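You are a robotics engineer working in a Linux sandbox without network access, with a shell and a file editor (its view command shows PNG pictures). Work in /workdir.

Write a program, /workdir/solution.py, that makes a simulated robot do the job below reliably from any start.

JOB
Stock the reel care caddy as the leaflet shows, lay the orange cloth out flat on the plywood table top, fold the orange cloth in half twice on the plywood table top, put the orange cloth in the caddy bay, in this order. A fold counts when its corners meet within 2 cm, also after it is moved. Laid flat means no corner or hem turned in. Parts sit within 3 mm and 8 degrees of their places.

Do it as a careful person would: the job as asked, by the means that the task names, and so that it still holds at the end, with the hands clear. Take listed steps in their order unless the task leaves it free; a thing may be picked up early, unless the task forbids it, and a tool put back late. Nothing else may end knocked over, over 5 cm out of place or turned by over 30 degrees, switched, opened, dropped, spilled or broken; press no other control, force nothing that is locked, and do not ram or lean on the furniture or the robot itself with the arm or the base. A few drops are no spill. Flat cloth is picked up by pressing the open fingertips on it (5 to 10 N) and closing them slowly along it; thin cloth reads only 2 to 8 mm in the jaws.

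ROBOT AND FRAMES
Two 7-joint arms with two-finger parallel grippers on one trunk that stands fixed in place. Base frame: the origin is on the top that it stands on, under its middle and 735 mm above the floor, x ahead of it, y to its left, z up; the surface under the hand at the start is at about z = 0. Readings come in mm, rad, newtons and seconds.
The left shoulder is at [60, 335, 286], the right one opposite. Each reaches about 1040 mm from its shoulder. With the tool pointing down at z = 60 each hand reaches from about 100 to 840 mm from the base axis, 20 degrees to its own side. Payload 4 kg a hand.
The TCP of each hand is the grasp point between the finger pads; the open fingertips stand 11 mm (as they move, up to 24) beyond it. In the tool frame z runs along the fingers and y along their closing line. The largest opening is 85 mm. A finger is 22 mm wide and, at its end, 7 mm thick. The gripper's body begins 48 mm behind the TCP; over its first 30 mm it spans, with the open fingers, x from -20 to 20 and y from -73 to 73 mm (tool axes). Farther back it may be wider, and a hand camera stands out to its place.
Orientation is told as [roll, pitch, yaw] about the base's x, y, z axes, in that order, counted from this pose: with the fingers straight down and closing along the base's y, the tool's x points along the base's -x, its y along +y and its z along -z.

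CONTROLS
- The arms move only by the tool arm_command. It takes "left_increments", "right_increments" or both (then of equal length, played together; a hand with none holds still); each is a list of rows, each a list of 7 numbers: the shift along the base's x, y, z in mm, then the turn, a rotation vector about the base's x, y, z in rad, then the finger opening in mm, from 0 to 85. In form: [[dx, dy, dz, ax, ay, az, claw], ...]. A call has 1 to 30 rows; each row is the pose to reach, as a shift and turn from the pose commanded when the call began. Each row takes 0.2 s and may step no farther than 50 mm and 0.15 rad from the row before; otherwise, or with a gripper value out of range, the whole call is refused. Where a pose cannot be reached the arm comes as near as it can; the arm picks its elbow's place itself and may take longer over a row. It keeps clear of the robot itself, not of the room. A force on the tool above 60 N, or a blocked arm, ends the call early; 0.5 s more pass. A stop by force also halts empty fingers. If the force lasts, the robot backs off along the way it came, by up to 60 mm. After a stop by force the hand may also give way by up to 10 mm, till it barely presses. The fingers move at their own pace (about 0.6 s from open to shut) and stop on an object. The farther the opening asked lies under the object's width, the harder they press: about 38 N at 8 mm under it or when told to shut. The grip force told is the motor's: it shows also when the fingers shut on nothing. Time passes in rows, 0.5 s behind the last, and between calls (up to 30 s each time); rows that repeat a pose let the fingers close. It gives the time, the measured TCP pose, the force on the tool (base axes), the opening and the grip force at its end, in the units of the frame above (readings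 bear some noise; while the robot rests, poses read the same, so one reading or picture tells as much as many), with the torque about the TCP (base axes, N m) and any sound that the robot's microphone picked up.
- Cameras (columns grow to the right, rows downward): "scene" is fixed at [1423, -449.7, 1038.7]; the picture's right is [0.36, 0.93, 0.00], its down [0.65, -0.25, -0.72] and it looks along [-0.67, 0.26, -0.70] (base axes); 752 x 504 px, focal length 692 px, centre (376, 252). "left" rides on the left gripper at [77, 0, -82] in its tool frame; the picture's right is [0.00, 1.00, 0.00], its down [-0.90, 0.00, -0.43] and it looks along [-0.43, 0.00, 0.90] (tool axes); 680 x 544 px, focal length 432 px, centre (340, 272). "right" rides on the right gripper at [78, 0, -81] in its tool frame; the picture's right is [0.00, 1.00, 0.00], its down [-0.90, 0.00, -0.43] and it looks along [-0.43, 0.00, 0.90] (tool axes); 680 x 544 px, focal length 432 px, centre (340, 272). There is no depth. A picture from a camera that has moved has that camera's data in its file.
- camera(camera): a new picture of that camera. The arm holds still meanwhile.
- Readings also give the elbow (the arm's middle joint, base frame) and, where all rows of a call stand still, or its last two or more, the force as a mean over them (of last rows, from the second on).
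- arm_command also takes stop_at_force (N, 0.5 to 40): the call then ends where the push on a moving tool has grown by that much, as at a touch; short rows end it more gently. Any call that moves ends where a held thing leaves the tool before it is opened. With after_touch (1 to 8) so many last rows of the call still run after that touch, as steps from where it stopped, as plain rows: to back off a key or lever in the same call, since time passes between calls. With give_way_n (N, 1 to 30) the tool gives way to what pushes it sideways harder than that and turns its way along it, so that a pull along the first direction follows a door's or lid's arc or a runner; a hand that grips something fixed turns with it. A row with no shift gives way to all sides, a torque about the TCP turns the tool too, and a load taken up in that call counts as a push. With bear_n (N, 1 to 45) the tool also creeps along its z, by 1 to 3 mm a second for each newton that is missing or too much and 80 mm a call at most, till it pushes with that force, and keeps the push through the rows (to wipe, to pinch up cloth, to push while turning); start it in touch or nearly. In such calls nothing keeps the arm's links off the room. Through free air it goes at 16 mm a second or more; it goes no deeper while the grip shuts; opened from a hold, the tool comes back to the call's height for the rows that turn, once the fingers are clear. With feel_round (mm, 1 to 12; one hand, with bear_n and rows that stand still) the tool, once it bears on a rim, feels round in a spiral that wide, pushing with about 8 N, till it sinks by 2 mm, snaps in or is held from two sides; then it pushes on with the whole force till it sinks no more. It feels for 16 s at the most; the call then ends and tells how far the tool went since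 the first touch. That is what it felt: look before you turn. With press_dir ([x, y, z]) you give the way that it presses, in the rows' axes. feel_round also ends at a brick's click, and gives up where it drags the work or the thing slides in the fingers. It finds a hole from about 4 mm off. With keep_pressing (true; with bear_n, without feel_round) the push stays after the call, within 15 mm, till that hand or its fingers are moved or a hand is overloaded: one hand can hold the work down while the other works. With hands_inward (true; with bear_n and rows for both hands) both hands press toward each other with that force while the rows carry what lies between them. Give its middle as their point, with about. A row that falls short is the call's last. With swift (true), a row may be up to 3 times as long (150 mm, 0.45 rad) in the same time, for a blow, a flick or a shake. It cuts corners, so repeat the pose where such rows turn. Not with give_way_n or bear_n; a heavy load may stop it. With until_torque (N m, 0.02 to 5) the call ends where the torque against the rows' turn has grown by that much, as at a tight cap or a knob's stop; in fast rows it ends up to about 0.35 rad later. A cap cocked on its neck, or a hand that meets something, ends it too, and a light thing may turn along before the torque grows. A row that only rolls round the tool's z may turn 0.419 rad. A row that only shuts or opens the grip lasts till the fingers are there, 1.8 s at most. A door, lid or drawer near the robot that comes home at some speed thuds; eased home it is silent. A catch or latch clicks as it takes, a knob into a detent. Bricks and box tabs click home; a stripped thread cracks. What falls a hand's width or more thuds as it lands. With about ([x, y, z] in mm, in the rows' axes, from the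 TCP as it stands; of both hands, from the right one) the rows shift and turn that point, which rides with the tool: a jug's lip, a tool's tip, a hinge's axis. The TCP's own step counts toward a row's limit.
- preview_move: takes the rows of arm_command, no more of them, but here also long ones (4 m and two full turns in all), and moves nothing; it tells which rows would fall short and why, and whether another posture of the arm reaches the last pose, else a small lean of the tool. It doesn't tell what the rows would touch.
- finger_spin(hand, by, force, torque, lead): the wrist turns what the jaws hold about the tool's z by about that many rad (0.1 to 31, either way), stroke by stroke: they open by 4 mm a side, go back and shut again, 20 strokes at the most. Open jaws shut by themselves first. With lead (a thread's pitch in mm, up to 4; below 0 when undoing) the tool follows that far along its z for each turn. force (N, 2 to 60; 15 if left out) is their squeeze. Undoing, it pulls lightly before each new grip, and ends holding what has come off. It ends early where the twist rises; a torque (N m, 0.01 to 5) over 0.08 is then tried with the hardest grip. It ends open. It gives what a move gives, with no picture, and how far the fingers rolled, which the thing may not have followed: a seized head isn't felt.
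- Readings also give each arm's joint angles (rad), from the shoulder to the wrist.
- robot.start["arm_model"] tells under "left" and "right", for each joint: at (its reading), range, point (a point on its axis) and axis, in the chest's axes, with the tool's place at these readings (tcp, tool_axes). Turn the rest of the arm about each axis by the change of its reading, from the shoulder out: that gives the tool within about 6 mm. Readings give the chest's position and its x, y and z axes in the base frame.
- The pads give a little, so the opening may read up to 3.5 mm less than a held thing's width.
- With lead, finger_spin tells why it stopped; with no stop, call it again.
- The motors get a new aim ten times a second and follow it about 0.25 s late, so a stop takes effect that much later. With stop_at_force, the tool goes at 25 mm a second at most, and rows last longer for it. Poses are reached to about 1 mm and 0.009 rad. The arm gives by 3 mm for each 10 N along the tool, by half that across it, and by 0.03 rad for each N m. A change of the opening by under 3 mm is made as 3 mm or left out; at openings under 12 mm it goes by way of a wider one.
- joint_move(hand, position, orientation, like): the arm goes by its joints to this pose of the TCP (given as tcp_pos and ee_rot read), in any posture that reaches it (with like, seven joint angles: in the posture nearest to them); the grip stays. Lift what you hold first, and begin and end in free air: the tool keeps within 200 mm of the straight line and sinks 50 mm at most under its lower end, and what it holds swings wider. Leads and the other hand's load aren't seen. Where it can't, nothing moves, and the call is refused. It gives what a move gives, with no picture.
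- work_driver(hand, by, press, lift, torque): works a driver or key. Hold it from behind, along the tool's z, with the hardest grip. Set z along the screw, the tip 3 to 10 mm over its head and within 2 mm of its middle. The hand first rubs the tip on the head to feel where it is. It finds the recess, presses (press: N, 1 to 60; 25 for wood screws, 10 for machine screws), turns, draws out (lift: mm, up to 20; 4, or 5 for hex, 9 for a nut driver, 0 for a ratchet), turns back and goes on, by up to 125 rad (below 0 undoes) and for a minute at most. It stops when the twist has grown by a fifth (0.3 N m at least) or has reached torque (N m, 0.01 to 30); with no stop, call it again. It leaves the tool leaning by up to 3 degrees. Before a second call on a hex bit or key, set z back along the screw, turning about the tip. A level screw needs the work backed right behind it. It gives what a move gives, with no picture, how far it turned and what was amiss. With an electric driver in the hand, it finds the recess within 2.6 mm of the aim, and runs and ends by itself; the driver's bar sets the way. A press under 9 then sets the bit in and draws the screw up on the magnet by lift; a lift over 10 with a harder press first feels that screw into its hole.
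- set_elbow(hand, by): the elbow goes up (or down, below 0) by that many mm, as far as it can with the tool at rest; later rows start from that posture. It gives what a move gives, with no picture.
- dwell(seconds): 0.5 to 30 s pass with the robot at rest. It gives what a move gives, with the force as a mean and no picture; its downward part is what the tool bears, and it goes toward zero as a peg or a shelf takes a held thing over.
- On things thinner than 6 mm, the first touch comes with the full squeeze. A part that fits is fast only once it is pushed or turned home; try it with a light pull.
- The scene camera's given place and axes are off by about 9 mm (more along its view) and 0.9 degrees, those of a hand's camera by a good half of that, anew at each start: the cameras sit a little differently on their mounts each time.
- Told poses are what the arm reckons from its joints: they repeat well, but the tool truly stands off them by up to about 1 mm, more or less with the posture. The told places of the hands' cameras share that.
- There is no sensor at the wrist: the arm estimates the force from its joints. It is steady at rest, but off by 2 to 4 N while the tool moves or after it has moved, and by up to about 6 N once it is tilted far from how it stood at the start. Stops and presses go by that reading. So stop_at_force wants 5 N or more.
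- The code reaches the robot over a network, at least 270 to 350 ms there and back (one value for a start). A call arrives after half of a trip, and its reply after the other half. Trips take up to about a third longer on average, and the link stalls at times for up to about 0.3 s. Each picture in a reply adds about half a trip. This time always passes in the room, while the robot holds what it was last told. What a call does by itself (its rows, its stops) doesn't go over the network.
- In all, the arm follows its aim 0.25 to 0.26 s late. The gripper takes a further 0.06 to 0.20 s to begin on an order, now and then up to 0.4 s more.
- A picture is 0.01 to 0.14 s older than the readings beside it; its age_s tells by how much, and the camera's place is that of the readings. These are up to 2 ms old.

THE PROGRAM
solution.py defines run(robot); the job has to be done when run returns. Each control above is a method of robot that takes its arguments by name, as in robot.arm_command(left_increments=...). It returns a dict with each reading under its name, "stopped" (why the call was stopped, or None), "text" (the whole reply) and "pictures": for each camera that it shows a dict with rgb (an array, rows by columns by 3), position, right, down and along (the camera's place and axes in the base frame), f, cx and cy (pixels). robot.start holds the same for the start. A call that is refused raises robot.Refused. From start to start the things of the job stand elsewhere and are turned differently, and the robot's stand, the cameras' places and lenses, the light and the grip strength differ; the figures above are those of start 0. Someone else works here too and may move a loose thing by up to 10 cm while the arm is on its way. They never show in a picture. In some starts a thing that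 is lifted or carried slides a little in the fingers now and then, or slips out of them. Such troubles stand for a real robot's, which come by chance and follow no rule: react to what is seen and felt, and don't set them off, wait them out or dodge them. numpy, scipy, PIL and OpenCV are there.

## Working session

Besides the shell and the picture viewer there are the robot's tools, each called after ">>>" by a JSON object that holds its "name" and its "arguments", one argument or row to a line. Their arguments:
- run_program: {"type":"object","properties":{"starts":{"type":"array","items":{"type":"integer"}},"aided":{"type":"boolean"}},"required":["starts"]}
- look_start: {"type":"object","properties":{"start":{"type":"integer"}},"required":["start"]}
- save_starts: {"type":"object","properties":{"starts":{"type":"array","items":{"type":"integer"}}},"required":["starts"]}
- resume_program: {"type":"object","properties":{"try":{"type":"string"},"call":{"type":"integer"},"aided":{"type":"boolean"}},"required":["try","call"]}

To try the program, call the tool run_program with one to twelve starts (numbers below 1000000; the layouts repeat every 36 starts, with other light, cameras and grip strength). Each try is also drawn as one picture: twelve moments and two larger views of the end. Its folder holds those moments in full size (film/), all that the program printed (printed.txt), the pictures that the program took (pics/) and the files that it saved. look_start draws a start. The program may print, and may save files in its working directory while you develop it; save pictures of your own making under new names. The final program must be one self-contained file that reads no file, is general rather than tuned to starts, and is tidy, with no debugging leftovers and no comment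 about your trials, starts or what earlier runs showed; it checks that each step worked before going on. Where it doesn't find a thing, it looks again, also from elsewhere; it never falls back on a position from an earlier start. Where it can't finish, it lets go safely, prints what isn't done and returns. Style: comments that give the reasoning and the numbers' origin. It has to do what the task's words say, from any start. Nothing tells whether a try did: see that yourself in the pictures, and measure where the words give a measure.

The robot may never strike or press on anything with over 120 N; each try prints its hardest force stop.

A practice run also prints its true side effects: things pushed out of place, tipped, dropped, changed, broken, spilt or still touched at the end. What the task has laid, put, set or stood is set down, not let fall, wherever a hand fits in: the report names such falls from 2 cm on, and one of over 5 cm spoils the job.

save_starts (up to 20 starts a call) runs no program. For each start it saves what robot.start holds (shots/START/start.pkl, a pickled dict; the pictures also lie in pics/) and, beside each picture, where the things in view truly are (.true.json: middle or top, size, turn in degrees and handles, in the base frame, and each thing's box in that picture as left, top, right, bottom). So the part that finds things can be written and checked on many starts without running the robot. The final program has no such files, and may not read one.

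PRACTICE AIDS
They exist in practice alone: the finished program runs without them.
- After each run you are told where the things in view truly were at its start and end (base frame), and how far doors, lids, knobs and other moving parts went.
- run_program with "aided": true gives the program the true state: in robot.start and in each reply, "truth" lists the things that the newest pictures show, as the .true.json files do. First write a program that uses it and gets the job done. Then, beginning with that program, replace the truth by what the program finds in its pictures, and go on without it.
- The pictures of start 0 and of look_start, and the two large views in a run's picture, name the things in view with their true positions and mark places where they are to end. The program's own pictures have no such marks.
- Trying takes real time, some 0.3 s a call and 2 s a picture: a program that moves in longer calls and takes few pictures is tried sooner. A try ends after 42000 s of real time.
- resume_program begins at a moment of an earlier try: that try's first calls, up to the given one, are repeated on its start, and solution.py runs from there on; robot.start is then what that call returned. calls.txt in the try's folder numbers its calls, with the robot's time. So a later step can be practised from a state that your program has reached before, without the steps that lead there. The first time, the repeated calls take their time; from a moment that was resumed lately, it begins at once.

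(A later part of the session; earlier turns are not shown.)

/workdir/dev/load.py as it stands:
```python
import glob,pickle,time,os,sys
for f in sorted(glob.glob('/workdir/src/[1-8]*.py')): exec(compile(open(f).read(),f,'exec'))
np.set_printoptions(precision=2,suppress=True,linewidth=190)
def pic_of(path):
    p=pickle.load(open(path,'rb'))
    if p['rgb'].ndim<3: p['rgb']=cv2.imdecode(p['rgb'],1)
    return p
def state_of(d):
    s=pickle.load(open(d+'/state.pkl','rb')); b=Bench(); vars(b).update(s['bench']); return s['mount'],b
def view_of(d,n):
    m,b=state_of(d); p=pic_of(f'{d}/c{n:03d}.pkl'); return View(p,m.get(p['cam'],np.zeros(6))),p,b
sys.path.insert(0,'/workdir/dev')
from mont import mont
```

```bash
cd /workdir; cat dev/x7.py dev/hook.py dev/t39.py; cat dev/mock.py
```

```text
import json
def ev(kind, **k):
    print('EV', json.dumps(dict(kind=kind, n=PROXY.n, t=round(RIG.read['clock']), **k), default=lambda x: np.round(x, 2).tolist()))
def cloth_now():
    t = PROXY.truth.get('orange cloth') or {}
    return dict(own=t.get('own_corners'), open=t.get('lies_open'), top=t.get('top_z'))
def own(): return np.array(cloth_now()['own'])
def quick_start(robot, run='009'):
    start = int(os.getcwd().split('start')[-1]); rig = Rig(robot); bench = load_state(rig, f'/workdir/runs/{run}_start{start}/state.pkl'); save_state(rig, bench)
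    rig.move({hand: [changed(rig.pose(hand), z=450)] for hand in HANDS})
    for hand in HANDS: rig.unwind(hand)
    return start, rig, bench
class TimeUp(Exception): pass
LIMIT = 540
_look = Folding.look
def look(self, *a, **k):
    ol = _look(self, *a, **k); ev('look', area=ol.area / SIDE ** 2, quad=ol.quad()[:, :2], **cloth_now()); return ol
Folding.look = look
_spread = Folding.spread
def spread(self, outline, flip):
    if RIG.read['clock'] > LIMIT - 110: raise TimeUp()
    ev('spread', flip=flip, offset=V['offset']); _spread(self, outline, flip)
Folding.spread = spread
def bonus(a, b):
    D = [np.linalg.norm(own()[:, :2] - c.point[:2], axis=1) for c in (a, b)]; t = [max(0, 1 - d.min() / 35) for d in D]
    return 0.8 * sum(t) + 0.8 * min(t) * ((D[0].argmin() - D[1].argmin()) % 2 * 2 - 1)
def truly_flat():
    o = own(); return np.linalg.norm(o - np.roll(o, 1, 0), axis=1).min() > 288 and cloth_now()['open'] >= 0.945 and o[:, 2].max() < 19
_tidy = Folding.tidy
def tidy(self, outline):
    if truly_flat(): return outline
    if RIG.read['clock'] > LIMIT - 110: raise TimeUp()
    r = _tidy(self, outline); ev('tidied', says=bool(r), truly=bool(truly_flat())); return r
Folding.tidy = tidy
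def lay(self, hold, way, lane, drape):
    self.carry(hold, way[:-4])
    if drape == SPREAD: self.rig.wait(0.5)
    else:
        for h in hold.hands: self.rig.look(h)
        ev('hang', trail=lane.trail, w=[RIG.width(h) for h in hold.hands], **cloth_now())
    self.carry(hold, way[-4:], step=18)
    self.spot, self.lane = laid_quad(lane, drape).mean(0), lane
Folding.lay = lay
def report(F, tag, size=(SIDE / 2, SIDE / 2), height=280):
    ol = F.look(height); ev(tag, excess=ol.excess(*size), trail=F.lane.trail, **cloth_now()); return ol
def jog(F, ol, kind):
    rig, bench, quad = F.rig, F.bench, ol.quad(); k = np.linalg.norm(quad - own().mean(0), axis=1).argmin(); O = at(quad[k], 0)
    d = unit(unit(quad[k - 1] - quad[k]) + unit(quad[(k + 1) % 4] - quad[k])); options = []; gather = 'gather' in kind
    first, last = O - d * 6, O + d * (30 if gather else 25)
    for hand, back, lean in itertools.product(HANDS, (0, np.pi), (0.05, 0.2, 0.35, 0.5, -0.1)):
        a, b = (touching(p - UP, heading(d) + back, -d * lean, w) for p, w in ((first, 64), (last, 0 if gather else 22)))
        if not all(workable(bench, {hand: changed(q, by=UP * up)}, 2) for q in (a, b) for up in (0, 50)): continue
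        cost = abs(lean - 0.1) + (lean < 0) + 0.05 * abs(wrap(a[3] - heading(outward(hand, O))))
        if 'H' not in kind: options.append((cost, hand, a, b, None)); continue
        o = other(hand); spot = O + d * 135
        for way, l, tw in itertools.product(np.radians(np.arange(0, 360, 30)), (0.2, 0.4, 0.6, 0.75), (0, -1.2, 1.2)):
            h = touching(at(spot, 4), heading(outward(o, spot)) + tw, toward(way) * l, 0)
            if toward(way) @ d < 0.3 and workable(bench, {hand: b, o: h}, 2) and gap_between({hand: a, o: h}) > 6: options.append((cost + l + 0.05 * abs(tw), hand, a, b, h))
    if not options: print('NOTE no jog', kind); return False
    _, hand, a, b, h = cheapest(options)[0]; print('NOTE jog', kind, hand, a, b, h); poses = {hand: a}
    if h is not None: poses[other(hand)] = h
    hover = {k: reaching(k, changed(p, by=70 * UP)) for k, p in poses.items()}
    if not travel_both(rig, bench, {k: hover.get(k, parking(k)) for k in HANDS}): print('NOTE no travel'); return False
    rig.move({k: [changed(p, by=20 * UP), changed(p, by=10 * UP), changed(p, by=4 * UP)] for k, p in poses.items()})
    F.bear({k: (b[6], at(last - first, 0)) if k == hand else (0, np.zeros(3)) for k in poses}, 5, 9); print('NOTE jog width', rig.width(hand))
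    rig.go(hand, changed(rig.pose(hand), opening=30, by=6 * UP), changed(rig.pose(hand), opening=30, by=8 * UP - 6 * d), changed(rig.pose(hand), opening=30, by=12 * UP - 25 * d), step=15)
    rig.move({k: [reaching(k, changed(rig.pose(k), by=80 * UP))] for k in poses}); return True
def transfer(F, ol, kind):
    rig, bench, quad, trail = F.rig, F.bench, ol.quad(), F.lane.trail
    a, b = sorted(quad, key=lambda c: c @ trail)[:2]; along = unit(at(b - a, 0)); across = np.cross(along, UP); across *= np.sign(across @ trail); mid = at((a + b) / 2, 0) + across * 20
    if '2' in kind: grips = list(itertools.islice(pinch_pairs(bench, [[Spot(0, mid + along * s * 54, heading(across))] for s in (-1, 1)], 70), 4))
    else: grips = [(c, {h: p}) for h in HANDS for c, p in pinch_poses(bench, h, [Spot(0, mid, heading(across))], 70)[:3]]
    plans = []; L = F.lanes[SECOND_FOLD]
    for cost, poses in grips:
        hold = Hold(poses); side = np.sign(across @ toward(hold.heading + np.pi / 2))
        extra, lane, way = L.best(hold, lambda lane: 20 * (side * (lane.trail @ toward(lane.heading + np.pi / 2)) < 0))
        plans += [(cost + extra, poses, lane, way)] * bool(lane)
    if not plans: print('NOTE no transfer', kind); return False
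    cost, poses, lane, way = cheapest(plans)[0]; print('NOTE transfer', kind, round(cost, 1), [q.round(2).tolist() for q in poses.values()], lane)
    hover = {k: reaching(k, changed(p, by=70 * UP)) for k, p in poses.items()}
    if not travel_both(rig, bench, {k: hover.get(k, parking(k)) for k in HANDS}): print('NOTE no travel'); return False
    up = 7 * UP
    def shut(p, w): q = changed(p, opening=w); return changed(q, by=up + UP * (tip_drop(q) - tip_drop(p)))
    rig.move({k: [changed(p, by=25 * UP), shut(p, 70)] + [shut(p, w) for w in (60, 50, 40, 30, 20, 10, 0, 0)] for k, p in poses.items()})
    hold = Hold({k: rig.pose(k) for k in poses}); print('NOTE grip', [rig.width(k) for k in poses])
    if not all(map(F.holding, poses)): F.withdraw(poses, 50); return False
    F.lay(hold, way, lane, SECOND_FOLD); F.withdraw(poses, 42, -12 * lane.trail); return True
def stock_test(robot):
    rig = Rig(robot); bench = survey(rig); Stocking(rig, bench).stock()
    for hand in HANDS: park(rig, bench, hand)
def dev_run(robot):
    global RIG
    if int(os.getcwd().split('start')[-1]) >= 36: return stock_test(robot)
    start, rig, bench = quick_start(robot); RIG = rig; k = [0, 1, 2, 3, 4, 5, 6, 7, 15, 24, 31, 33].index(start)
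    F = Folding(rig, bench); V.update(bonus=bonus, offset=(28, 54)[k % 2], first=(40.0, 70.0)[k // 2 % 2])
    ops = (['notchH', 'T1', 'notch', 'T2', 'gatherH', 'T1'], ['T2', 'notchH', 'T1', 'gatherH', 'T2', 'notch'], ['T1', 'notch', 'T2', 'notchH', 'T1', 'gatherH'])[k % 3]
    try:
        for cycle in range(3):
            ev('cycle', offset=V['offset'], first=V['first']); ol = F.flatten(); ev('flat')
            if not F.fold(ol, FIRST_FOLD): print('NOTE no fold1'); continue
            ol = report(F, 'fold1', (SIDE, SIDE / 2), 360)
            if np.abs(ol.excess(SIDE, SIDE / 2)).max() > 40 or not F.fold(ol, SECOND_FOLD): print('NOTE no fold2'); continue
            ol = report(F, 'fold2')
            for op in ops:
                if RIG.read['clock'] > LIMIT - 20 or np.ptp(own(), axis=0).max() > 90: break
                if (transfer if op[0] == 'T' else jog)(F, ol, op): ol = report(F, op)
            if RIG.read['clock'] > LIMIT - 250: break
    except TimeUp: pass


# ======================= dev harness
import sys, os, time, pickle, traceback
np.set_printoptions(precision=2, suppress=True, linewidth=200)
class _Proxy:
    def __init__(s, robot):
        s.r, s.start, s.Refused, s.n, s.np, s.t0 = robot, robot.start, robot.Refused, 0, 0, time.time(); s.truth = {}
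        s.keep(robot.start)
    def keep(s, rep):
        for t in rep.get('truth') or []: s.truth[t['name']] = t
    def __getattr__(s, name):
        f = getattr(s.r, name)
        def call(**kw):
            s.n += 1
            try: rep = f(**kw)
            except s.Refused as e:
                print('  #REFUSED', name, e); s.n -= 1; raise
            s.keep(rep)
            if name == 'camera':
                cam = kw['camera']; s.last = rep['pictures'][cam]; pic = dict(s.last); s.np += 1
                pic['truth'] = rep.get('truth'); pic['cam'] = cam; pic['read'] = {k: v for k, v in rep.items() if k not in ('pictures', 'truth')}
                pic['rgb'] = cv2.imencode('.jpg', np.ascontiguousarray(pic['rgb']), [1, 97, cv2.IMWRITE_JPEG_SAMPLING_FACTOR, 0x111111])[1]
                pickle.dump(pic, open('c%03d.pkl' % s.n, 'wb')); print('  #%d picture %s' % (s.n, cam))
            elif name != 'preview_move':
                hands = [h for h in HANDS if h + '_increments' in kw or kw.get('hand') == h] or []
                opts = {k: v for k, v in kw.items() if 'increments' not in k and k not in ('hand', 'position', 'orientation', 'like')}
                o = '  #%d %.0fs/%.0fr %s %s' % (s.n, rep.get('clock', 0), time.time() - s.t0, name if name != 'arm_command' else '', opts or '')
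                for h in hands:
                    o += ' | %s %s F%s w%.1f g%.0f q3,5,6,7 %s ez%d' % (h[0], np.round(rep[h + '_tcp_pos'], 1), np.round(rep[h + '_force']).astype(int), rep[h + '_gripper_width'], rep[h + '_grip_force'], np.round(np.array(rep[h + '_joint angles'])[[2, 4, 5, 6]], 1), rep[h + '_elbow'][2])
                if rep.get('stopped'): o += ' STOP: ' + rep['stopped'][:110]
                for l in rep.get('text', '').split('\n'):
                    if any(w in l.lower() for w in ('sound', 'heard', 'thud', 'short', 'felt', 'note')): o += ' TXT: ' + l[:160]
                print(o)
            return rep
        return call
_run = run
def run(robot):
    global PROXY
    out = sys.stdout; sys.stdout = open('log.txt', 'w', buffering=1); PROXY = _Proxy(robot)
    try: (dev_run if 'dev_run' in globals() else _run)(PROXY)
    except Exception:
        traceback.print_exc(file=sys.stdout); print(traceback.format_exc()[-300:], file=out)
    sys.stdout = out
def save_state(rig, bench, name='state.pkl'):
    pickle.dump(dict(mount=rig.mount, bench=vars(bench)), open(name, 'wb'))
def load_state(rig, path):
    d = pickle.load(open(path, 'rb')); rig.mount = d['mount']; bench = Bench(); vars(bench).update(d['bench']); return bench
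_survey = survey
def survey(rig):
    bench = _survey(rig); save_state(rig, bench)
    print('survey', bench.caddy, bench.leaflet, rig.mount)
    return bench
def _show(x):
    if isinstance(x, Sighting): return 'S(%s %s %.2f)' % (np.round(x.foot, 1), np.round(x.axis, 2), x.score)
    if isinstance(x, Part): return x.name
    if isinstance(x, (float, np.floating)): return '%.2f' % x
    if isinstance(x, (tuple, list)): return '(' + ', '.join(map(_show, x[:6])) + ')'
    if isinstance(x, np.ndarray): return str(np.round(x, 2)) if x.size < 13 else 'arr'
    if isinstance(x, (str, int, bool, np.bool_, type(None))): return str(x)
    return '.'
def trace(owner, name, args=True):
    f = owner[name] if isinstance(owner, dict) else getattr(owner, name)
    def g(*a, **k):
        t = time.process_time(); r = f(*a, **k)
        print('%s(%s) -> %s [%.1fs]' % (name, ', '.join(x for x in map(_show, a) if x not in ('.', 'arr')) if args else '', _show(r), time.process_time() - t)); return r
    owner.__setitem__(name, g) if isinstance(owner, dict) else setattr(owner, name, g)
for _n in ('find_in_grip', 'fit_freely', 'find_standing', 'find_lying', 'in_its_hole'): trace(globals(), _n)
for _n in ('take', 'insert', 'stand_at'): trace(Stocking, _n)
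_fr = fit_rack
def fit_rack(view, pose, free_height=False):
    r = _fr(view, pose, free_height); print('fit_rack %.2f' % r[0], np.round((r[1] - pose) * [1, 1, 100], 2)); return r
exec(open('/workdir/dev/mock.py').read())
import json
class P: n=0; truth={}
PROXY=P(); exec(open('dev/x7.py').read()); Rig.look=lambda s,h:None
for s in map(int, sys.argv[1:]):
    d = f'runs/010_start{s}'; m, b = state_of(d); robot = Mock(); RIG = rig = Rig(robot); t = time.time(); F = Folding(rig, b); print('== start', s); V['bonus']=bonus
    for f in sorted(glob.glob(d + '/c*.pkl')):
        v, p, _ = view_of(d, int(f[-7:-4])); tr = [x for x in p['truth'] or [] if x['name'] == 'orange cloth']
        if p['cam'] != 'scene' and tr:
            ol = see_cloth(v, b, p['cam'], np.array(tr[0]['own_corners']).mean(0)); PROXY.truth['orange cloth']=tr[0]
            if ol is not None and ol.whole: break
    def lap(tag):
        global t; print('   >>', tag, 'clock %.0f calls %d cpu %.1f' % (robot.clock, robot.n, time.time() - t)); t = time.time()
    lap('setup'); F.spread(ol, -6); lap('spread')
    print(F.fold(polygon(laid_quad(F.lane, SPREAD)), FIRST_FOLD)); lap('fold1'); print(F.fold(polygon(laid_quad(F.lane, FIRST_FOLD)), SECOND_FOLD)); lap('fold2')
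    for op,c in (('notchH',2),('notchH',3),('notch',2),('gatherH',3),('T1',2),('T2',2)):
        q=laid_quad(F.lane, SECOND_FOLD); PROXY.truth['orange cloth']['own_corners']=[q[c]]*4; print((transfer if op[0] == 'T' else jog)(F, polygon(q), op)); lap(op)
exec(open('/workdir/dev/load.py').read())
class Mock:
    class Refused(Exception): pass
    def __init__(s):
        s.st = {}; s.clock = 0; s.n = 0; s.p = {h: parking(h)[:3].copy() for h in HANDS}; s.R = {h: axes_of(parking(h)) for h in HANDS}; s.w = dict.fromkeys(HANDS, 85.0); s.start = s.rep(); s.worst = []
    def rep(s):
        r = dict(stopped=None, clock=s.clock)
        for h in HANDS:
            r[h + '_tcp_pos'] = s.p[h].copy(); r[h + '_ee_rot'] = Rot.from_matrix(s.R[h] @ DOWN_AXES).as_euler('xyz'); r[h + '_gripper_width'] = max(s.w[h], 3); r[h + '_force'] = np.array([0, -3 * (1 if h == 'left' else -1), 0.]); r[h + '_grip_force'] = 30
        return r
    def arm_command(s, **k):
        s.n += 1; n = 0
        for h in HANDS:
            rows = k.get(h + '_increments')
            if rows:
                rows = np.array(rows); n = len(rows); assert n <= 30
                prev = np.zeros(7)
                for r in rows:
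                    assert dist(r[:3], prev[:3]) <= 50, (r, prev); assert (Rot.from_rotvec(r[3:6]) * Rot.from_rotvec(prev[3:6]).inv()).magnitude() <= 0.15, (r, prev); assert 0 <= r[6] <= 85; prev = r
                if 'stop_at_force' in k and len(k) > 2: rows = rows[:max(1, n // 3)]
                s.p[h] = s.p[h] + rows[-1][:3]; s.R[h] = Rot.from_rotvec(rows[-1][3:6]).as_matrix() @ s.R[h]; s.w[h] = rows[-1][6]
        s.clock += 0.2 * n + 0.9; return s.rep()
    def dwell(s, seconds): s.clock += seconds + 0.4; return s.rep()
def polygon(q):
    cells = grid(np.mean(q, 0), (400, 400), 1.0, 2.0); m = np.zeros(cells.shape[:2], np.uint8); cv2.fillPoly(m, [np.round(np.array(q)[:, :2] - cells[0, 0, :2]).astype(np.int32)], 1); return Outline(cells, m > 0, True)
```

```bash
cd /workdir; cat src/70_outline.py src/20_view.py; cat src/60_stock.py
```

```text
# -------------------------------------------------------------------- seeing the cloth

SIDE = 310.0            # the cloth's side, measured as it lies flat

# A point of the outline: the way into the cloth there, and how much it is like a true corner.
Corner = namedtuple("Corner", "point inward score")


def fit_line(points):
    """Middle, direction (from the first point to the last) and scatter of the points."""
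    middle = points.mean(0)
    _, spread, axes = np.linalg.svd(points - middle, full_matrices=False)
    return (middle, axes[0] * np.sign(axes[0] @ (points[-1] - points[0])),
            spread[1] / np.sqrt(len(points)))


def crossing(a, b):
    """Where two level lines, each (point, direction, ...), meet."""
    return a[0] + a[1] * np.cross(b[0] - a[0], b[1])[2] / (np.cross(a[1], b[1])[2] + 1e-9)


def border_of(quad, count):
    return np.concatenate([np.linspace(a, b, count, endpoint=False)
                           for a, b in zip(quad, np.roll(quad, -1, 0))])


class Outline:
    """The cloth as it lies, seen from above at one cell a millimetre."""

    def __init__(self, cells, mask, whole):
        self.origin, self.whole, self.area = cells[0, 0], whole, float(mask.sum())
        self.centre = cells[mask].mean(0)
        self.depth = distance_transform_edt(mask) - distance_transform_edt(~mask)
        border = cv2.findContours(mask.astype(np.uint8), cv2.RETR_EXTERNAL,
                                  cv2.CHAIN_APPROX_NONE)[0][0][::-1, 0]
        border = gaussian_filter1d(cells[border[:, 1], border[:, 0]], 1.5, axis=0, mode="wrap")
        length = np.cumsum(np.linalg.norm(border - np.roll(border, 1, 0), axis=1))
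        steps = np.arange(length[0], length[-1], 1.0)
        # Counterclockwise, a point each millimetre.
        self.border = np.column_stack([np.interp(steps, length, c) for c in border.T])

    def inside(self, points):
        """How far the points lie inside the outline."""
        index = (points - self.origin)[..., 1::-1]
        return map_coordinates(self.depth, index.reshape(-1, 2).T, order=1,
                               mode="nearest").reshape(index.shape[:-1])

    def corners(self):
        """The outline's tips. A true corner is sharp and square, between straight hems; or it
        ends a narrow point of bunched cloth, while a fold makes a wide one."""
        border, found = self.border, []
        before, after = (unit(s * (np.roll(border, -s * 22, 0) - border)) for s in (-1, 1))
        bend = np.arctan2(np.cross(before, after)[:, 2], (before * after).sum(1))
        for i in np.flatnonzero((bend > 0.45) & (bend == maximum_filter1d(bend, 45, mode="wrap"))):
            a, b = (fit_line(border.take(i + s * np.arange(5, 38), 0, mode="wrap")) for s in (-1, 1))
            misfit = [np.arcsin(a[1] @ b[1]) / 0.3, max(a[2], b[2]) / 1.5,
                      dist(crossing(a, b), border[i]) / 8]
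            arms = unit(border.take([i - 70, i + 70], 0, mode="wrap") - border[i])
            spread = np.arctan2(np.cross(arms[1], arms[0])[2], arms[0] @ arms[1]) % (2 * np.pi)
            found.append(Corner(border[i], unit(a[1] + b[1]),
                                1 / (1 + np.square(misfit).sum()) - 0.35 * (spread - np.pi / 2)))
        return found

    def quad(self):
        """The four-cornered figure that fits the outline, counterclockwise."""
        box = cv2.boxPoints(cv2.minAreaRect(self.border[:, :2].astype(np.float32)))
        quad = np.array([at(p, self.origin[2]) for p in box])
        for _ in range(2):
            lines = []
            for a, b in zip(quad, np.roll(quad, -1, 0)):
                marks = np.linspace(a, b, 50)[4:-4]
                nearest = np.linalg.norm(marks[:, None] - self.border, axis=2).argmin(1)
                lines.append(fit_line(self.border[nearest]))
            quad = np.array([crossing(lines[k - 1], lines[k]) for k in range(4)])
        return quad

    def square(self, front):
        """The corners that the cloth would have if all of it lay flat; None if it is far from
        that. If it is too short, the hem toward front is taken to be the one turned in."""
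        quad = self.quad()
        quad = np.roll(quad, -np.argmax((quad + np.roll(quad, -1, 0)) @ front), 0)
        for near, far in ((0, 3), (1, 2)):
            if SIDE - 60 < dist(quad[near], quad[far]) < SIDE - 16:
                quad[near] = quad[far] + unit(quad[near] - quad[far]) * (SIDE - 4)
        sides = np.linalg.norm(quad - np.roll(quad, -1, 0), axis=1)
        askew = abs(dist(quad[0], quad[2]) - dist(quad[1], quad[3]))
        return quad if np.abs(sides - SIDE).max() < 16 and askew < 45 else None

    def lack_at(self, point):
        """From the outline out to the point; nothing if the cloth covers it."""
        nearest = self.border[np.linalg.norm(self.border - point, axis=1).argmin()]
        return (point - nearest) * (self.inside(point) < 0)

    def excess(self, long, short):
        """By how much the outline is longer, wider and more askew than a rectangle of that size."""
        quad = self.quad()
        sides = np.linalg.norm(quad - np.roll(quad, -1, 0), axis=1)
        sides = np.roll(sides, int(sides[::2].sum() < sides[1::2].sum()))
        return np.append(sides - [long, short] * 2, (dist(quad[0], quad[2]) - dist(quad[1], quad[3])) / 2)


def box_corners(low, high):
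    return np.array(list(itertools.product(*zip(low, high))), float)


def see_cloth(view, bench, hand, centre):
    """The largest patch on the table that is much redder than the plywood, or None."""
    cells = grid(centre, (400, 400), 1.0, 2.0)
    pixels = view.project(cells)

    def behind(box):
        covered = np.zeros(view.grey.shape, np.float32)
        hull = view.project(to_base(bench.caddy[hand], box_corners(box[0] - 2, box[1] + 2)))
        cv2.fillConvexPoly(covered, cv2.convexHull(hull.clip(-9999, 9999).astype(np.int32)), 1.0)
        return view.sample(covered, pixels) > 0.5

    room, seen, caddy = bench.room_at(cells), view.sees(pixels), behind(WALLS)
    table = seen & (room > 10) & ~caddy
    if table.sum() < 20000:
        return None
    tones = view.sample(view.tones(bench.white[hand]), pixels)
    red, yellow, _ = np.moveaxis(tones - np.percentile(tones[table], 25, axis=0), -1, 0)
    # The cloth is 0.33 redder than the plywood; its border is half way up. The caddy's wood is
    # as red, but only 0.15 yellower where the cloth is 0.45.
    mask = ((red > 0.18) & seen & ~behind(RACK)
            & np.where(caddy, cv2.GaussianBlur(yellow, (0, 0), 1.5) > 0.32, room > -30))
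    mask = cv2.morphologyEx(mask.astype(np.uint8), cv2.MORPH_OPEN, np.ones((3, 3), np.uint8))
    labels = cv2.connectedComponents(mask, connectivity=4)[1]
    mask = binary_fill_holes(labels == np.bincount(labels[(mask > 0) & ((room > 0) | caddy)],
                                                   minlength=2).argmax())
    if not 0.08 < mask.sum() / SIDE ** 2 < 1.5:
        return None
    rim = cv2.dilate(mask.astype(np.uint8), np.ones((5, 5), np.uint8)) > 0
    whole = seen[rim].all() and not (rim[[0, -1]].any() or rim[:, [0, -1]].any())
    return Outline(cells, mask, whole)


# ---------------------------------------------------------------------------- pictures

class View:
    """One picture of a hand camera. mount (shift, turn) corrects the camera's told place."""

    def __init__(self, picture, mount):
        self.rgb, self.f = picture["rgb"], picture["f"]
        self.middle = np.array([picture["cx"], picture["cy"]]) - 0.5
        axes = np.column_stack([picture[k] for k in ("right", "down", "along")])
        self.told = np.array(picture["position"], float), Rot.from_matrix(axes).as_matrix()
        self.place(mount)
        # In logarithms, light and colour cast are offsets and drop out of differences.
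        self.log = np.log(cv2.GaussianBlur(self.rgb.astype(np.float32), (0, 0), 0.8) + 6)
        self.grey = self.log.mean(2)
        self.slopes = [cv2.Sobel(self.log, cv2.CV_32F, *order) / 8 for order in ((1, 0), (0, 1))]

    def place(self, mount):
        p, R = self.told
        self.p, self.R = p + R @ mount[:3], R @ Rot.from_rotvec(mount[3:]).as_matrix()
        return self

    def project(self, points):
        q = (np.asarray(points, float) - self.p) @ self.R
        return self.middle + self.f * q[..., :2] / np.maximum(q[..., 2:], 1e-3)

    def on_level(self, pixels, z):
        """Where the rays through these pixels meet the level z."""
        flat = (np.asarray(pixels, float) - self.middle) / self.f
        ray = np.concatenate([flat, np.ones(flat.shape[:-1] + (1,))], -1) @ self.R.T
        return self.p + ray * (z - self.p[2]) / ray[..., 2:]

    def sees(self, pixels):
        """False outside the picture and behind the wide-open fingers and the palm."""
        u, v = pixels[..., 0], pixels[..., 1]
        height, width = self.grey.shape
        side, low = np.abs(u - self.middle[0]) / self.f, (v - self.middle[1]) / self.f
        fingers = (low > 0.07) & (side > 0.24) & (side < 0.43 + low) | (low > 0.58)
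        return (u > 3) & (u < width - 4) & (v > 3) & (v < height - 4) & ~fingers

    def sample(self, image, pixels):
        flat = pixels.reshape(-1, 2).astype(np.float32)
        rows = np.resize(flat, (len(flat) // 1000 + 1, 1000, 2))   # remap wants a table
        out = cv2.remap(image, rows, None, cv2.INTER_LINEAR, borderMode=cv2.BORDER_REPLICATE)
        out = out.reshape((-1,) + image.shape[2:])[:len(flat)]
        return out.reshape(pixels.shape[:-1] + image.shape[2:])

    def tones(self, reference):
        """Red over green, green over blue and brightness, each against a reference colour."""
        r, g, b = cv2.split(self.log - reference.astype(np.float32))
        return cv2.merge([r - g, g - b, (r + g + b) / 3])


# ---------------------------------------------------------------------------- stocking

SURE = 0.33             # likeness: a container in plain view gives over 0.4, other things under 0.3
GRIP_HEIGHT = 48.0      # TCP over the foot: the fingertips clear the rack, the palm the caps
HOVER = 80.0            # over the grip: the fingertips pass over all caps

Grip = namedtuple("Grip", "merit room pose")


def hole_of(part, caddy, z=HOLE_Z):
    return to_base(caddy, (HOLE_U[part.hole], HOLE_V, z))


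def in_its_hole(view, maps, part, caddy):
    """Whether the picture shows the container upright and fully down in its own hole."""
    rim = hole_of(part, caddy, RACK_Z)
    down = sharpen(view, maps, sunk(part, RACK_Z - HOLE_Z), rim, UP)
    on_top = sharpen(view, maps, part, rim, UP)
    return down.score > max(0.28, on_top.score) and dist(down.foot, rim) < 3.5


def finger_balls(pose):
    """The two fingers and their links as centres and radii."""
    balls = np.array([[0, side * (pose[6] / 2 + out), z, r] for side in (-1, 1) for out, z, r in
                      ((4, 14, 8), (5, 0, 10), (8, -15, 12), (20, -35, 17))])
    return pose[:3] + balls[:, :3] @ axes_of(pose).T, balls[:, 3]


def in_tool(pose, sighting):
    """The sighting in the tool frame, once the pads have centred the container between them."""
    R = axes_of(pose)
    return Sighting((sighting.foot - pose[:3]) @ R * [1, 0, 1],
                    unit(sighting.axis @ R * [1, 0, 1]), sighting.score)


def upright(held, foot, facing, opening):
    """The pose that has the held container upright with its foot there."""
    pose = pose_at(foot, facing, toward(facing) * np.arctan2(held.axis[0], -held.axis[2]), opening)
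    return changed(pose, by=-axes_of(pose) @ held.foot)


class Stocking:
    """Stands the containers in their holes, one after the other."""

    def __init__(self, rig, bench):
        self.rig, self.bench = rig, bench
        self.seen = {}        # by hole: the last sighting of each container that is still out
        self.seated = set()
        self.refuted = []     # (hole, foot) of sightings that a close look didn't bear out

    def hand_for(self, *points):
        """The arm on the bay's side works clear of the leaflet; it is taken if it reaches."""
        def strain(hand):
            spans = [dist(p[:2], SHOULDER[hand][:2]) for p in points]
            behind = from_base(self.bench.frame(), SHOULDER[hand])[1] > 0
            return max(0, max(spans) - 690, SHORTEST - min(spans)) + behind

        return min(HANDS, key=strain)

    def look(self, hand):
        view = self.rig.look(hand)
        return view, paint_maps(view, self.bench.white[hand])

    def missing(self):
        return [part for part in PARTS if part.hole not in self.seated | set(self.seen)]

    def known(self):
        return {hole: Sighting(hole_of(PARTS[hole], self.bench.frame()), UP, 1.0)
                for hole in self.seated} | self.seen

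    def gap(self, part, centres, radii):
        """How far these balls keep off the other containers, each taken as a chain of balls."""
        balls = [[0, 0, -1000, 0]]
        for hole, (foot, axis, _) in self.known().items():
            r, height = PARTS[hole].radius, height_of(PARTS[hole])
            if hole != part.hole:
                balls += [[*(foot + axis * s), r] for s in np.linspace(r / 2, height - r / 2, 9)]
        balls = np.array(balls)
        return (np.linalg.norm(centres[:, None] - balls[:, :3], axis=2)
                - balls[:, 3] - radii[:, None]).min()

    def spot_all(self, hand, centre):
        """Note where one new picture shows the containers that are missing."""
        view, maps = self.look(hand)
        self.bench.follow_caddy(hand, view)
        caddy = self.bench.caddy[hand]
        rests = places(caddy, centre, 200, 3.0)
        rests = rests[np.where(rests[:, 2] > 0, True, self.bench.room_at(rests) > 10)]
        for hole, sighting in self.known().items():
            blank_out(view, maps, PARTS[hole], sighting)
        # The black and the white one come last: the others' caps and labels look like them.
        for part in sorted(self.missing(), key=lambda p: p.bands[0][2] in ("black", "white")):
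            here = rests
            for foot in (foot for hole, foot in self.refuted if hole == part.hole):
                here = here[np.linalg.norm(here - foot, axis=1) > 25]
            sighting = find_standing(view, maps, part, here)
            if sighting.score < 0.45:
                if in_its_hole(view, maps, part, caddy):
                    self.seated.add(part.hole)
                    continue
                sighting = max(sighting, find_lying(view, maps, part, here), key=lambda s: s.score)
            if sighting.score > SURE:
                self.seen[part.hole] = sighting
                blank_out(view, maps, part, sighting)

    def search(self):
        """Look at the bay from several sides, then round the caddy, till all containers show."""
        self.seen = {}
        for u, v in ((0, -26), (0, 90), (0, -230), (240, 0), (-240, 0)):
            spot = to_base(self.bench.frame(), (u, v, 0))
            hand = self.hand_for(spot)
            park(self.rig, self.bench, other(hand))
            for turned in (-1.1, 1.1, 0, -1.9, 1.9):
                # From 70 mm beyond the spot the camera looks back at it and sees things' sides.
                beyond = 70 * toward(heading(outward(hand, spot)) + turned)
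                pose = above(hand, at(spot + beyond, 290), turned)
                if can_take(hand, pose) and self.bench.clearance(hand, pose) > 20:
                    travel(self.rig, self.bench, hand, pose)
                    self.spot_all(hand, spot)
                if not self.missing():
                    return
        self.refuted = []

    def top_grips(self, hand, part, foot):
        """Grips from above; closing across the rack's line is best, as so it goes in the hole."""
        along = self.bench.caddy[hand][2]
        for angle in np.radians(np.arange(-90, 91, 15)):
            pose = reaching(hand, pose_at(foot + UP * GRIP_HEIGHT, along + angle,
                                          opening=2 * part.radius + 23))
            if can_take(hand, pose):
                room = min(self.gap(part, *finger_balls(pose)),
                           self.bench.clearance(hand, pose) + 10, 6)
                yield Grip(room - abs(angle), room, pose)

    def side_grips(self, hand, part, sighting):
        """Grips across a fallen container, with the fingers leaning toward its foot."""
        caddy, (foot, axis, _) = self.bench.caddy[hand], sighting
        along, body = unit(at(axis, 0)), [z for z, r, _ in part.bands if r == part.radius][-1]
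        across = np.cross(UP, along)
        for lean, back, s, aside in itertools.product(
                np.radians([45, 35, 25, 15]), (0, np.pi), (min(body - 10, 42), 26), (0, -7, 7)):
            point = foot + axis * s
            pose = pose_at(point + across * aside, heading(along) + back, -along * lean,
                           2 * part.radius + 21)
            pose[:3] -= 10 * axes_of(pose)[:, 2]
            # The shut fingertips stay 2 mm off whatever lies under them.
            tips = [point + across * (aside + side * (part.radius + out))
                    for side in (-1, 1) for out in (12, 18)]
            lowest = floor_under(caddy, np.array(tips)).max() + 2
            raised = max(0, lowest + tip_drop(changed(pose, opening=2 * part.radius)) - pose[2])
            pose[2] += raised
            if can_take(hand, pose) and lowest < point[2] + part.radius / 3:
                balls = [np.concatenate(pair) for pair in
                         zip(finger_balls(pose), (b[1:] for b in arm_balls(hand, pose)))]
                room = min(self.gap(part, *balls), self.bench.clearance(hand, pose) + 22, 8)
                yield Grip(room + 4 * lean - 0.2 * raised - 0.1 * abs(aside) + 0.05 * s, room, pose)

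    def best_grip(self, hand, part, sighting):
        grips = (self.top_grips(hand, part, sighting.foot) if sighting.axis[2] == 1
                 else self.side_grips(hand, part, sighting))
        return max(grips, key=lambda grip: grip.merit, default=Grip(-np.inf, -np.inf, None))

    def close_on(self, hand, part):
        rig, width = self.rig, 2 * part.radius
        # 5 mm under its width presses with about 20 N: enough, and no harm to a thin tube.
        rig.go(hand, *(changed(rig.pose(hand), opening=width + d) for d in (5, -5)))
        return self.holds(hand, part)

    def holds(self, hand, part):
        return (self.rig.read[hand + "_grip_force"] > 8
                and abs(self.rig.width(hand) - 2 * part.radius) < 4)

    def let_go(self, hand, part):
        rig = self.rig
        here = changed(rig.pose(hand), opening=max(rig.opening[hand], 2 * part.radius + 13))
        rig.go(hand, here)
        back = here[:3] - axes_of(here)[:, 2] * HOVER   # out along the fingers
        rig.go(hand, reaching(hand, pose_at(back, here[3], here[4:6], here[6])))

    def look_at_grip(self, hand, part, held):
        view, maps = self.look(hand)
        return view, find_in_grip(view, maps, part, self.rig.pose(hand), held)

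    def stand_at(self, hand, part, held, foot, facing):
        """Carry what is held over the caps to that place, set it down upright and let go."""
        rig, opening = self.rig, self.rig.opening[hand]
        high = upright(held, at(foot, TALLEST + 25), facing, opening)
        rig.go(hand, changed(rig.pose(hand), z=max(high[2], 190)), high, step=25)
        if self.holds(hand, part):
            held = self.look_at_grip(hand, part, held)[1]
            rig.go(hand, upright(held, foot + 20 * UP, facing, opening), step=25)
            rig.feel_down(hand, upright(held, foot - 6 * UP, facing, opening), 6)
        self.let_go(hand, part)

    def take(self, hand, part):
        """Grip the standing container; gives its sighting in the tool frame, or None."""
        rig, foot = self.rig, self.seen[part.hole].foot
        grip = self.best_grip(hand, part, self.seen[part.hole]).pose
        # Someone may move it at any time: look from above, and again from between the fingers.
        # From 20 mm aside the camera sees enough of even the squat jar's side.
        hover = changed(grip, opening=WIDE, by=UP * HOVER + 20 * toward(grip[3]))
        travel(rig, self.bench, hand, reaching(hand, hover))
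        sighting = find_standing(*self.look(hand), part, places(self.bench.caddy[hand], foot, 21, 2))
        if sighting.score < SURE:
            self.refuted.append((part.hole, foot))
            return None
        self.seen[part.hole], grip = sighting, changed(grip, by=sighting.foot - foot)
        rig.go(hand, reaching(hand, changed(grip, by=UP * HOVER)))
        if rig.feel_down(hand, grip, 8):
            sighting = sharpen(*self.look(hand), part, sighting.foot, UP)
            # The palm hides the cap now, so the likeness is lower.
            if sighting.score > 0.2 and self.close_on(hand, part):
                return in_tool(rig.pose(hand), sighting)
        self.let_go(hand, part)
        return None

    def low_way(self, part, start):
        """A way for the foot, just over the rack, between the others to its hole; or None."""
        caddy = self.bench.frame()
        across = toward(caddy[2] + np.pi / 2) * (part.radius + 4)
        outline = np.array([UP * 10, UP * 30, UP * 45 + across, UP * 45 - across])
        radii = np.array([part.radius, part.radius, 13, 13])

        def room(way):
            points = np.concatenate([np.linspace(a, b, 16) for a, b in zip(way, way[1:])])
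            return self.gap(part, (points[:, None] + outline).reshape(-1, 3), np.tile(radii, 48))

        # Over to a lane that runs along the rack, down that lane, and square to the hole.
        end = HOLE_U[part.hole]
        ways = [np.vstack([start, to_base(caddy, [[u, v, z], [end, v, z], [end, HOLE_V, z]])])
                for u, v, z in grid((0, 20), (130, 70), 10, start[2]).reshape(-1, 3)]
        best = max(ways, key=lambda way: min(room(way), 8) - 0.01 * sum(map(dist, way, way[1:])))
        return best if room(best) > 3 else None

    def carry(self, hand, part, held):
        """Bring the container over its hole, the foot 14 mm over the rim."""
        rig, caddy, grip = self.rig, self.bench.caddy[hand], self.rig.pose(hand)
        start, end, way = self.seen[part.hole].foot, hole_of(part, caddy, RACK_Z + 14), None
        # Carried low it has little way to fall; otherwise it goes over all the caps.
        if abs(wrap(caddy[2] - grip[3])) < 0.1 and not self.missing() and start[2] == BAY_Z:
            way = self.low_way(part, at(start, end[2]))
        if way is not None:
            rig.go(hand, *(upright(held, p, caddy[2], grip[6]) for p in way), stop_at_force=10)
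        if way is None or dist(rig.pose(hand)[:3], upright(held, end, caddy[2], 0)[:3]) > 5:
            high = upright(held, at(end, max(TALLEST, start[2]) + 22), caddy[2], grip[6])
            if self.holds(hand, part):
                rig.go(hand, changed(rig.pose(hand), z=high[2]), high,
                       upright(held, end + 10 * UP, caddy[2], grip[6]), step=25)

    def insert(self, hand, part, held):
        """Lower the container into its hole and let go; gives None then, else how it is held."""
        rig, opening = self.rig, self.rig.opening[hand]
        for attempt in range(3):
            if not self.holds(hand, part):
                break
            # It may have slid on the way, and the caddy stands loose: look at both.
            view, held = self.look_at_grip(hand, part, held)
            if not self.bench.check_caddy(hand, view):
                break
            caddy = self.bench.caddy[hand]
            over, down = (upright(held, hole_of(part, caddy, z), caddy[2], opening)
                          for z in (RACK_Z + 5, HOLE_Z - 8))
            rig.go(hand, changed(over, z=max(over[2], rig.pose(hand)[2])))
            rig.go(hand, over, down, stop_at_force=6)
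            if attempt and rig.pose(hand)[2] > down[2] + 14 and self.holds(hand, part):
                rig.go(hand, rig.pose(hand), bear_n=8, feel_round=3)
                rig.go(hand, changed(rig.pose(hand), z=down[2]), stop_at_force=6)
            if rig.pose(hand)[2] < down[2] + 14:   # on the rim it would be 28 mm short
                self.let_go(hand, part)
                return None
            rig.go(hand, changed(rig.pose(hand), z=over[2] + 8))
        return held

    def seat(self, hand, part):
        rig, bench, held = self.rig, self.bench, self.take(hand, part)
        if held is None:
            return
        self.refuted, facing = [], rig.pose(hand)[3]
        self.carry(hand, part, held)
        held = self.insert(hand, part, held)
        if held is None:
            rig.go(hand, changed(rig.pose(hand), opening=WIDE, by=15 * toward(bench.caddy[hand][2])))
            view, maps = self.look(hand)
            if bench.check_caddy(hand, view) and in_its_hole(view, maps, part, bench.caddy[hand]):
                self.seated.add(part.hole)
        elif self.holds(hand, part):
            self.stand_at(hand, part, held, self.seen[part.hole].foot, facing)   # to start afresh
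        else:
            self.let_go(hand, part)

    def stand_up(self, hand, part):
        """Pick up a fallen container, turn it upright and stand it on the free table top."""
        rig, bench, sighting, looks = self.rig, self.bench, self.seen[part.hole], []
        middle = sighting.foot + sighting.axis * height_of(part) / 2
        for turned in (-1.2, 1.2):
            beyond = 10 * toward(heading(outward(hand, middle)) + turned)
            travel(rig, bench, hand, above(hand, at(middle + beyond, 150), turned))
            looks.append(self.look(hand))
        sighting = fit_freely(looks, part, sighting)
        grip = self.best_grip(hand, part, sighting).pose
        if sighting.score < 0.28 or grip is None:
            self.refuted.append((part.hole, self.seen[part.hole].foot))
            return
        travel(rig, bench, hand, reaching(hand, changed(grip, z=TALLEST + 50)))
        if not rig.feel_down(hand, grip, 7):
            rig.go(hand, changed(rig.pose(hand), by=3 * UP))
        if not self.close_on(hand, part):
            self.let_go(hand, part)
            return
        self.refuted, grip, options = [], rig.pose(hand), []
        held = in_tool(grip, sighting)
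        for foot, facing in itertools.product(places(bench.frame(), bench.frame(), 280, 40),
                                              np.radians(np.arange(0, 360, 30))):
            if (bench.room_at(foot) > 60 and 350 < dist(foot[:2], SHOULDER[hand][:2]) < 660
                    and abs(from_base(bench.frame(), foot)[0]) < 220):   # short of the cloth
                pose = upright(held, foot, facing, grip[6])
                if all(can_take(hand, changed(pose, by=UP * up)) for up in (0, 140)):
                    room = min(bench.clearance(hand, pose, TALLEST),
                               self.gap(part, *arm_balls(hand, pose)), 30)
                    options.append((room - 0.02 * dist(foot, middle)
                                    - 3 * abs(wrap(facing - grip[3])), foot, facing))
        if options:
            self.stand_at(hand, part, held, *max(options, key=lambda option: option[0])[1:])
        else:
            self.let_go(hand, part)

    def stock(self):
        """Go on till all containers stand in their holes."""
        for _ in range(4 * len(PARTS)):
            if self.missing():
                self.search()
            jobs = [(self.hand_for(sighting.foot, hole_of(PARTS[hole], self.bench.frame())),
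                     PARTS[hole], sighting) for hole, sighting in sorted(self.seen.items())]
            # In the leaflet's order, except that one which is hemmed in waits for the others.
            rooms = [min(self.best_grip(*job).room, 0) for job in jobs]
            if not jobs or max(rooms) < -15:
                break
            hand, part, sighting = jobs[np.argmax(rooms)]
            park(self.rig, self.bench, other(hand))
            (self.seat if sighting.axis[2] == 1 else self.stand_up)(hand, part)
            del self.seen[part.hole]
        left = [part.name for part in PARTS if part.hole not in self.seated]
        if left:
            raise Trouble("not in the caddy's holes: " + ", ".join(left))
```

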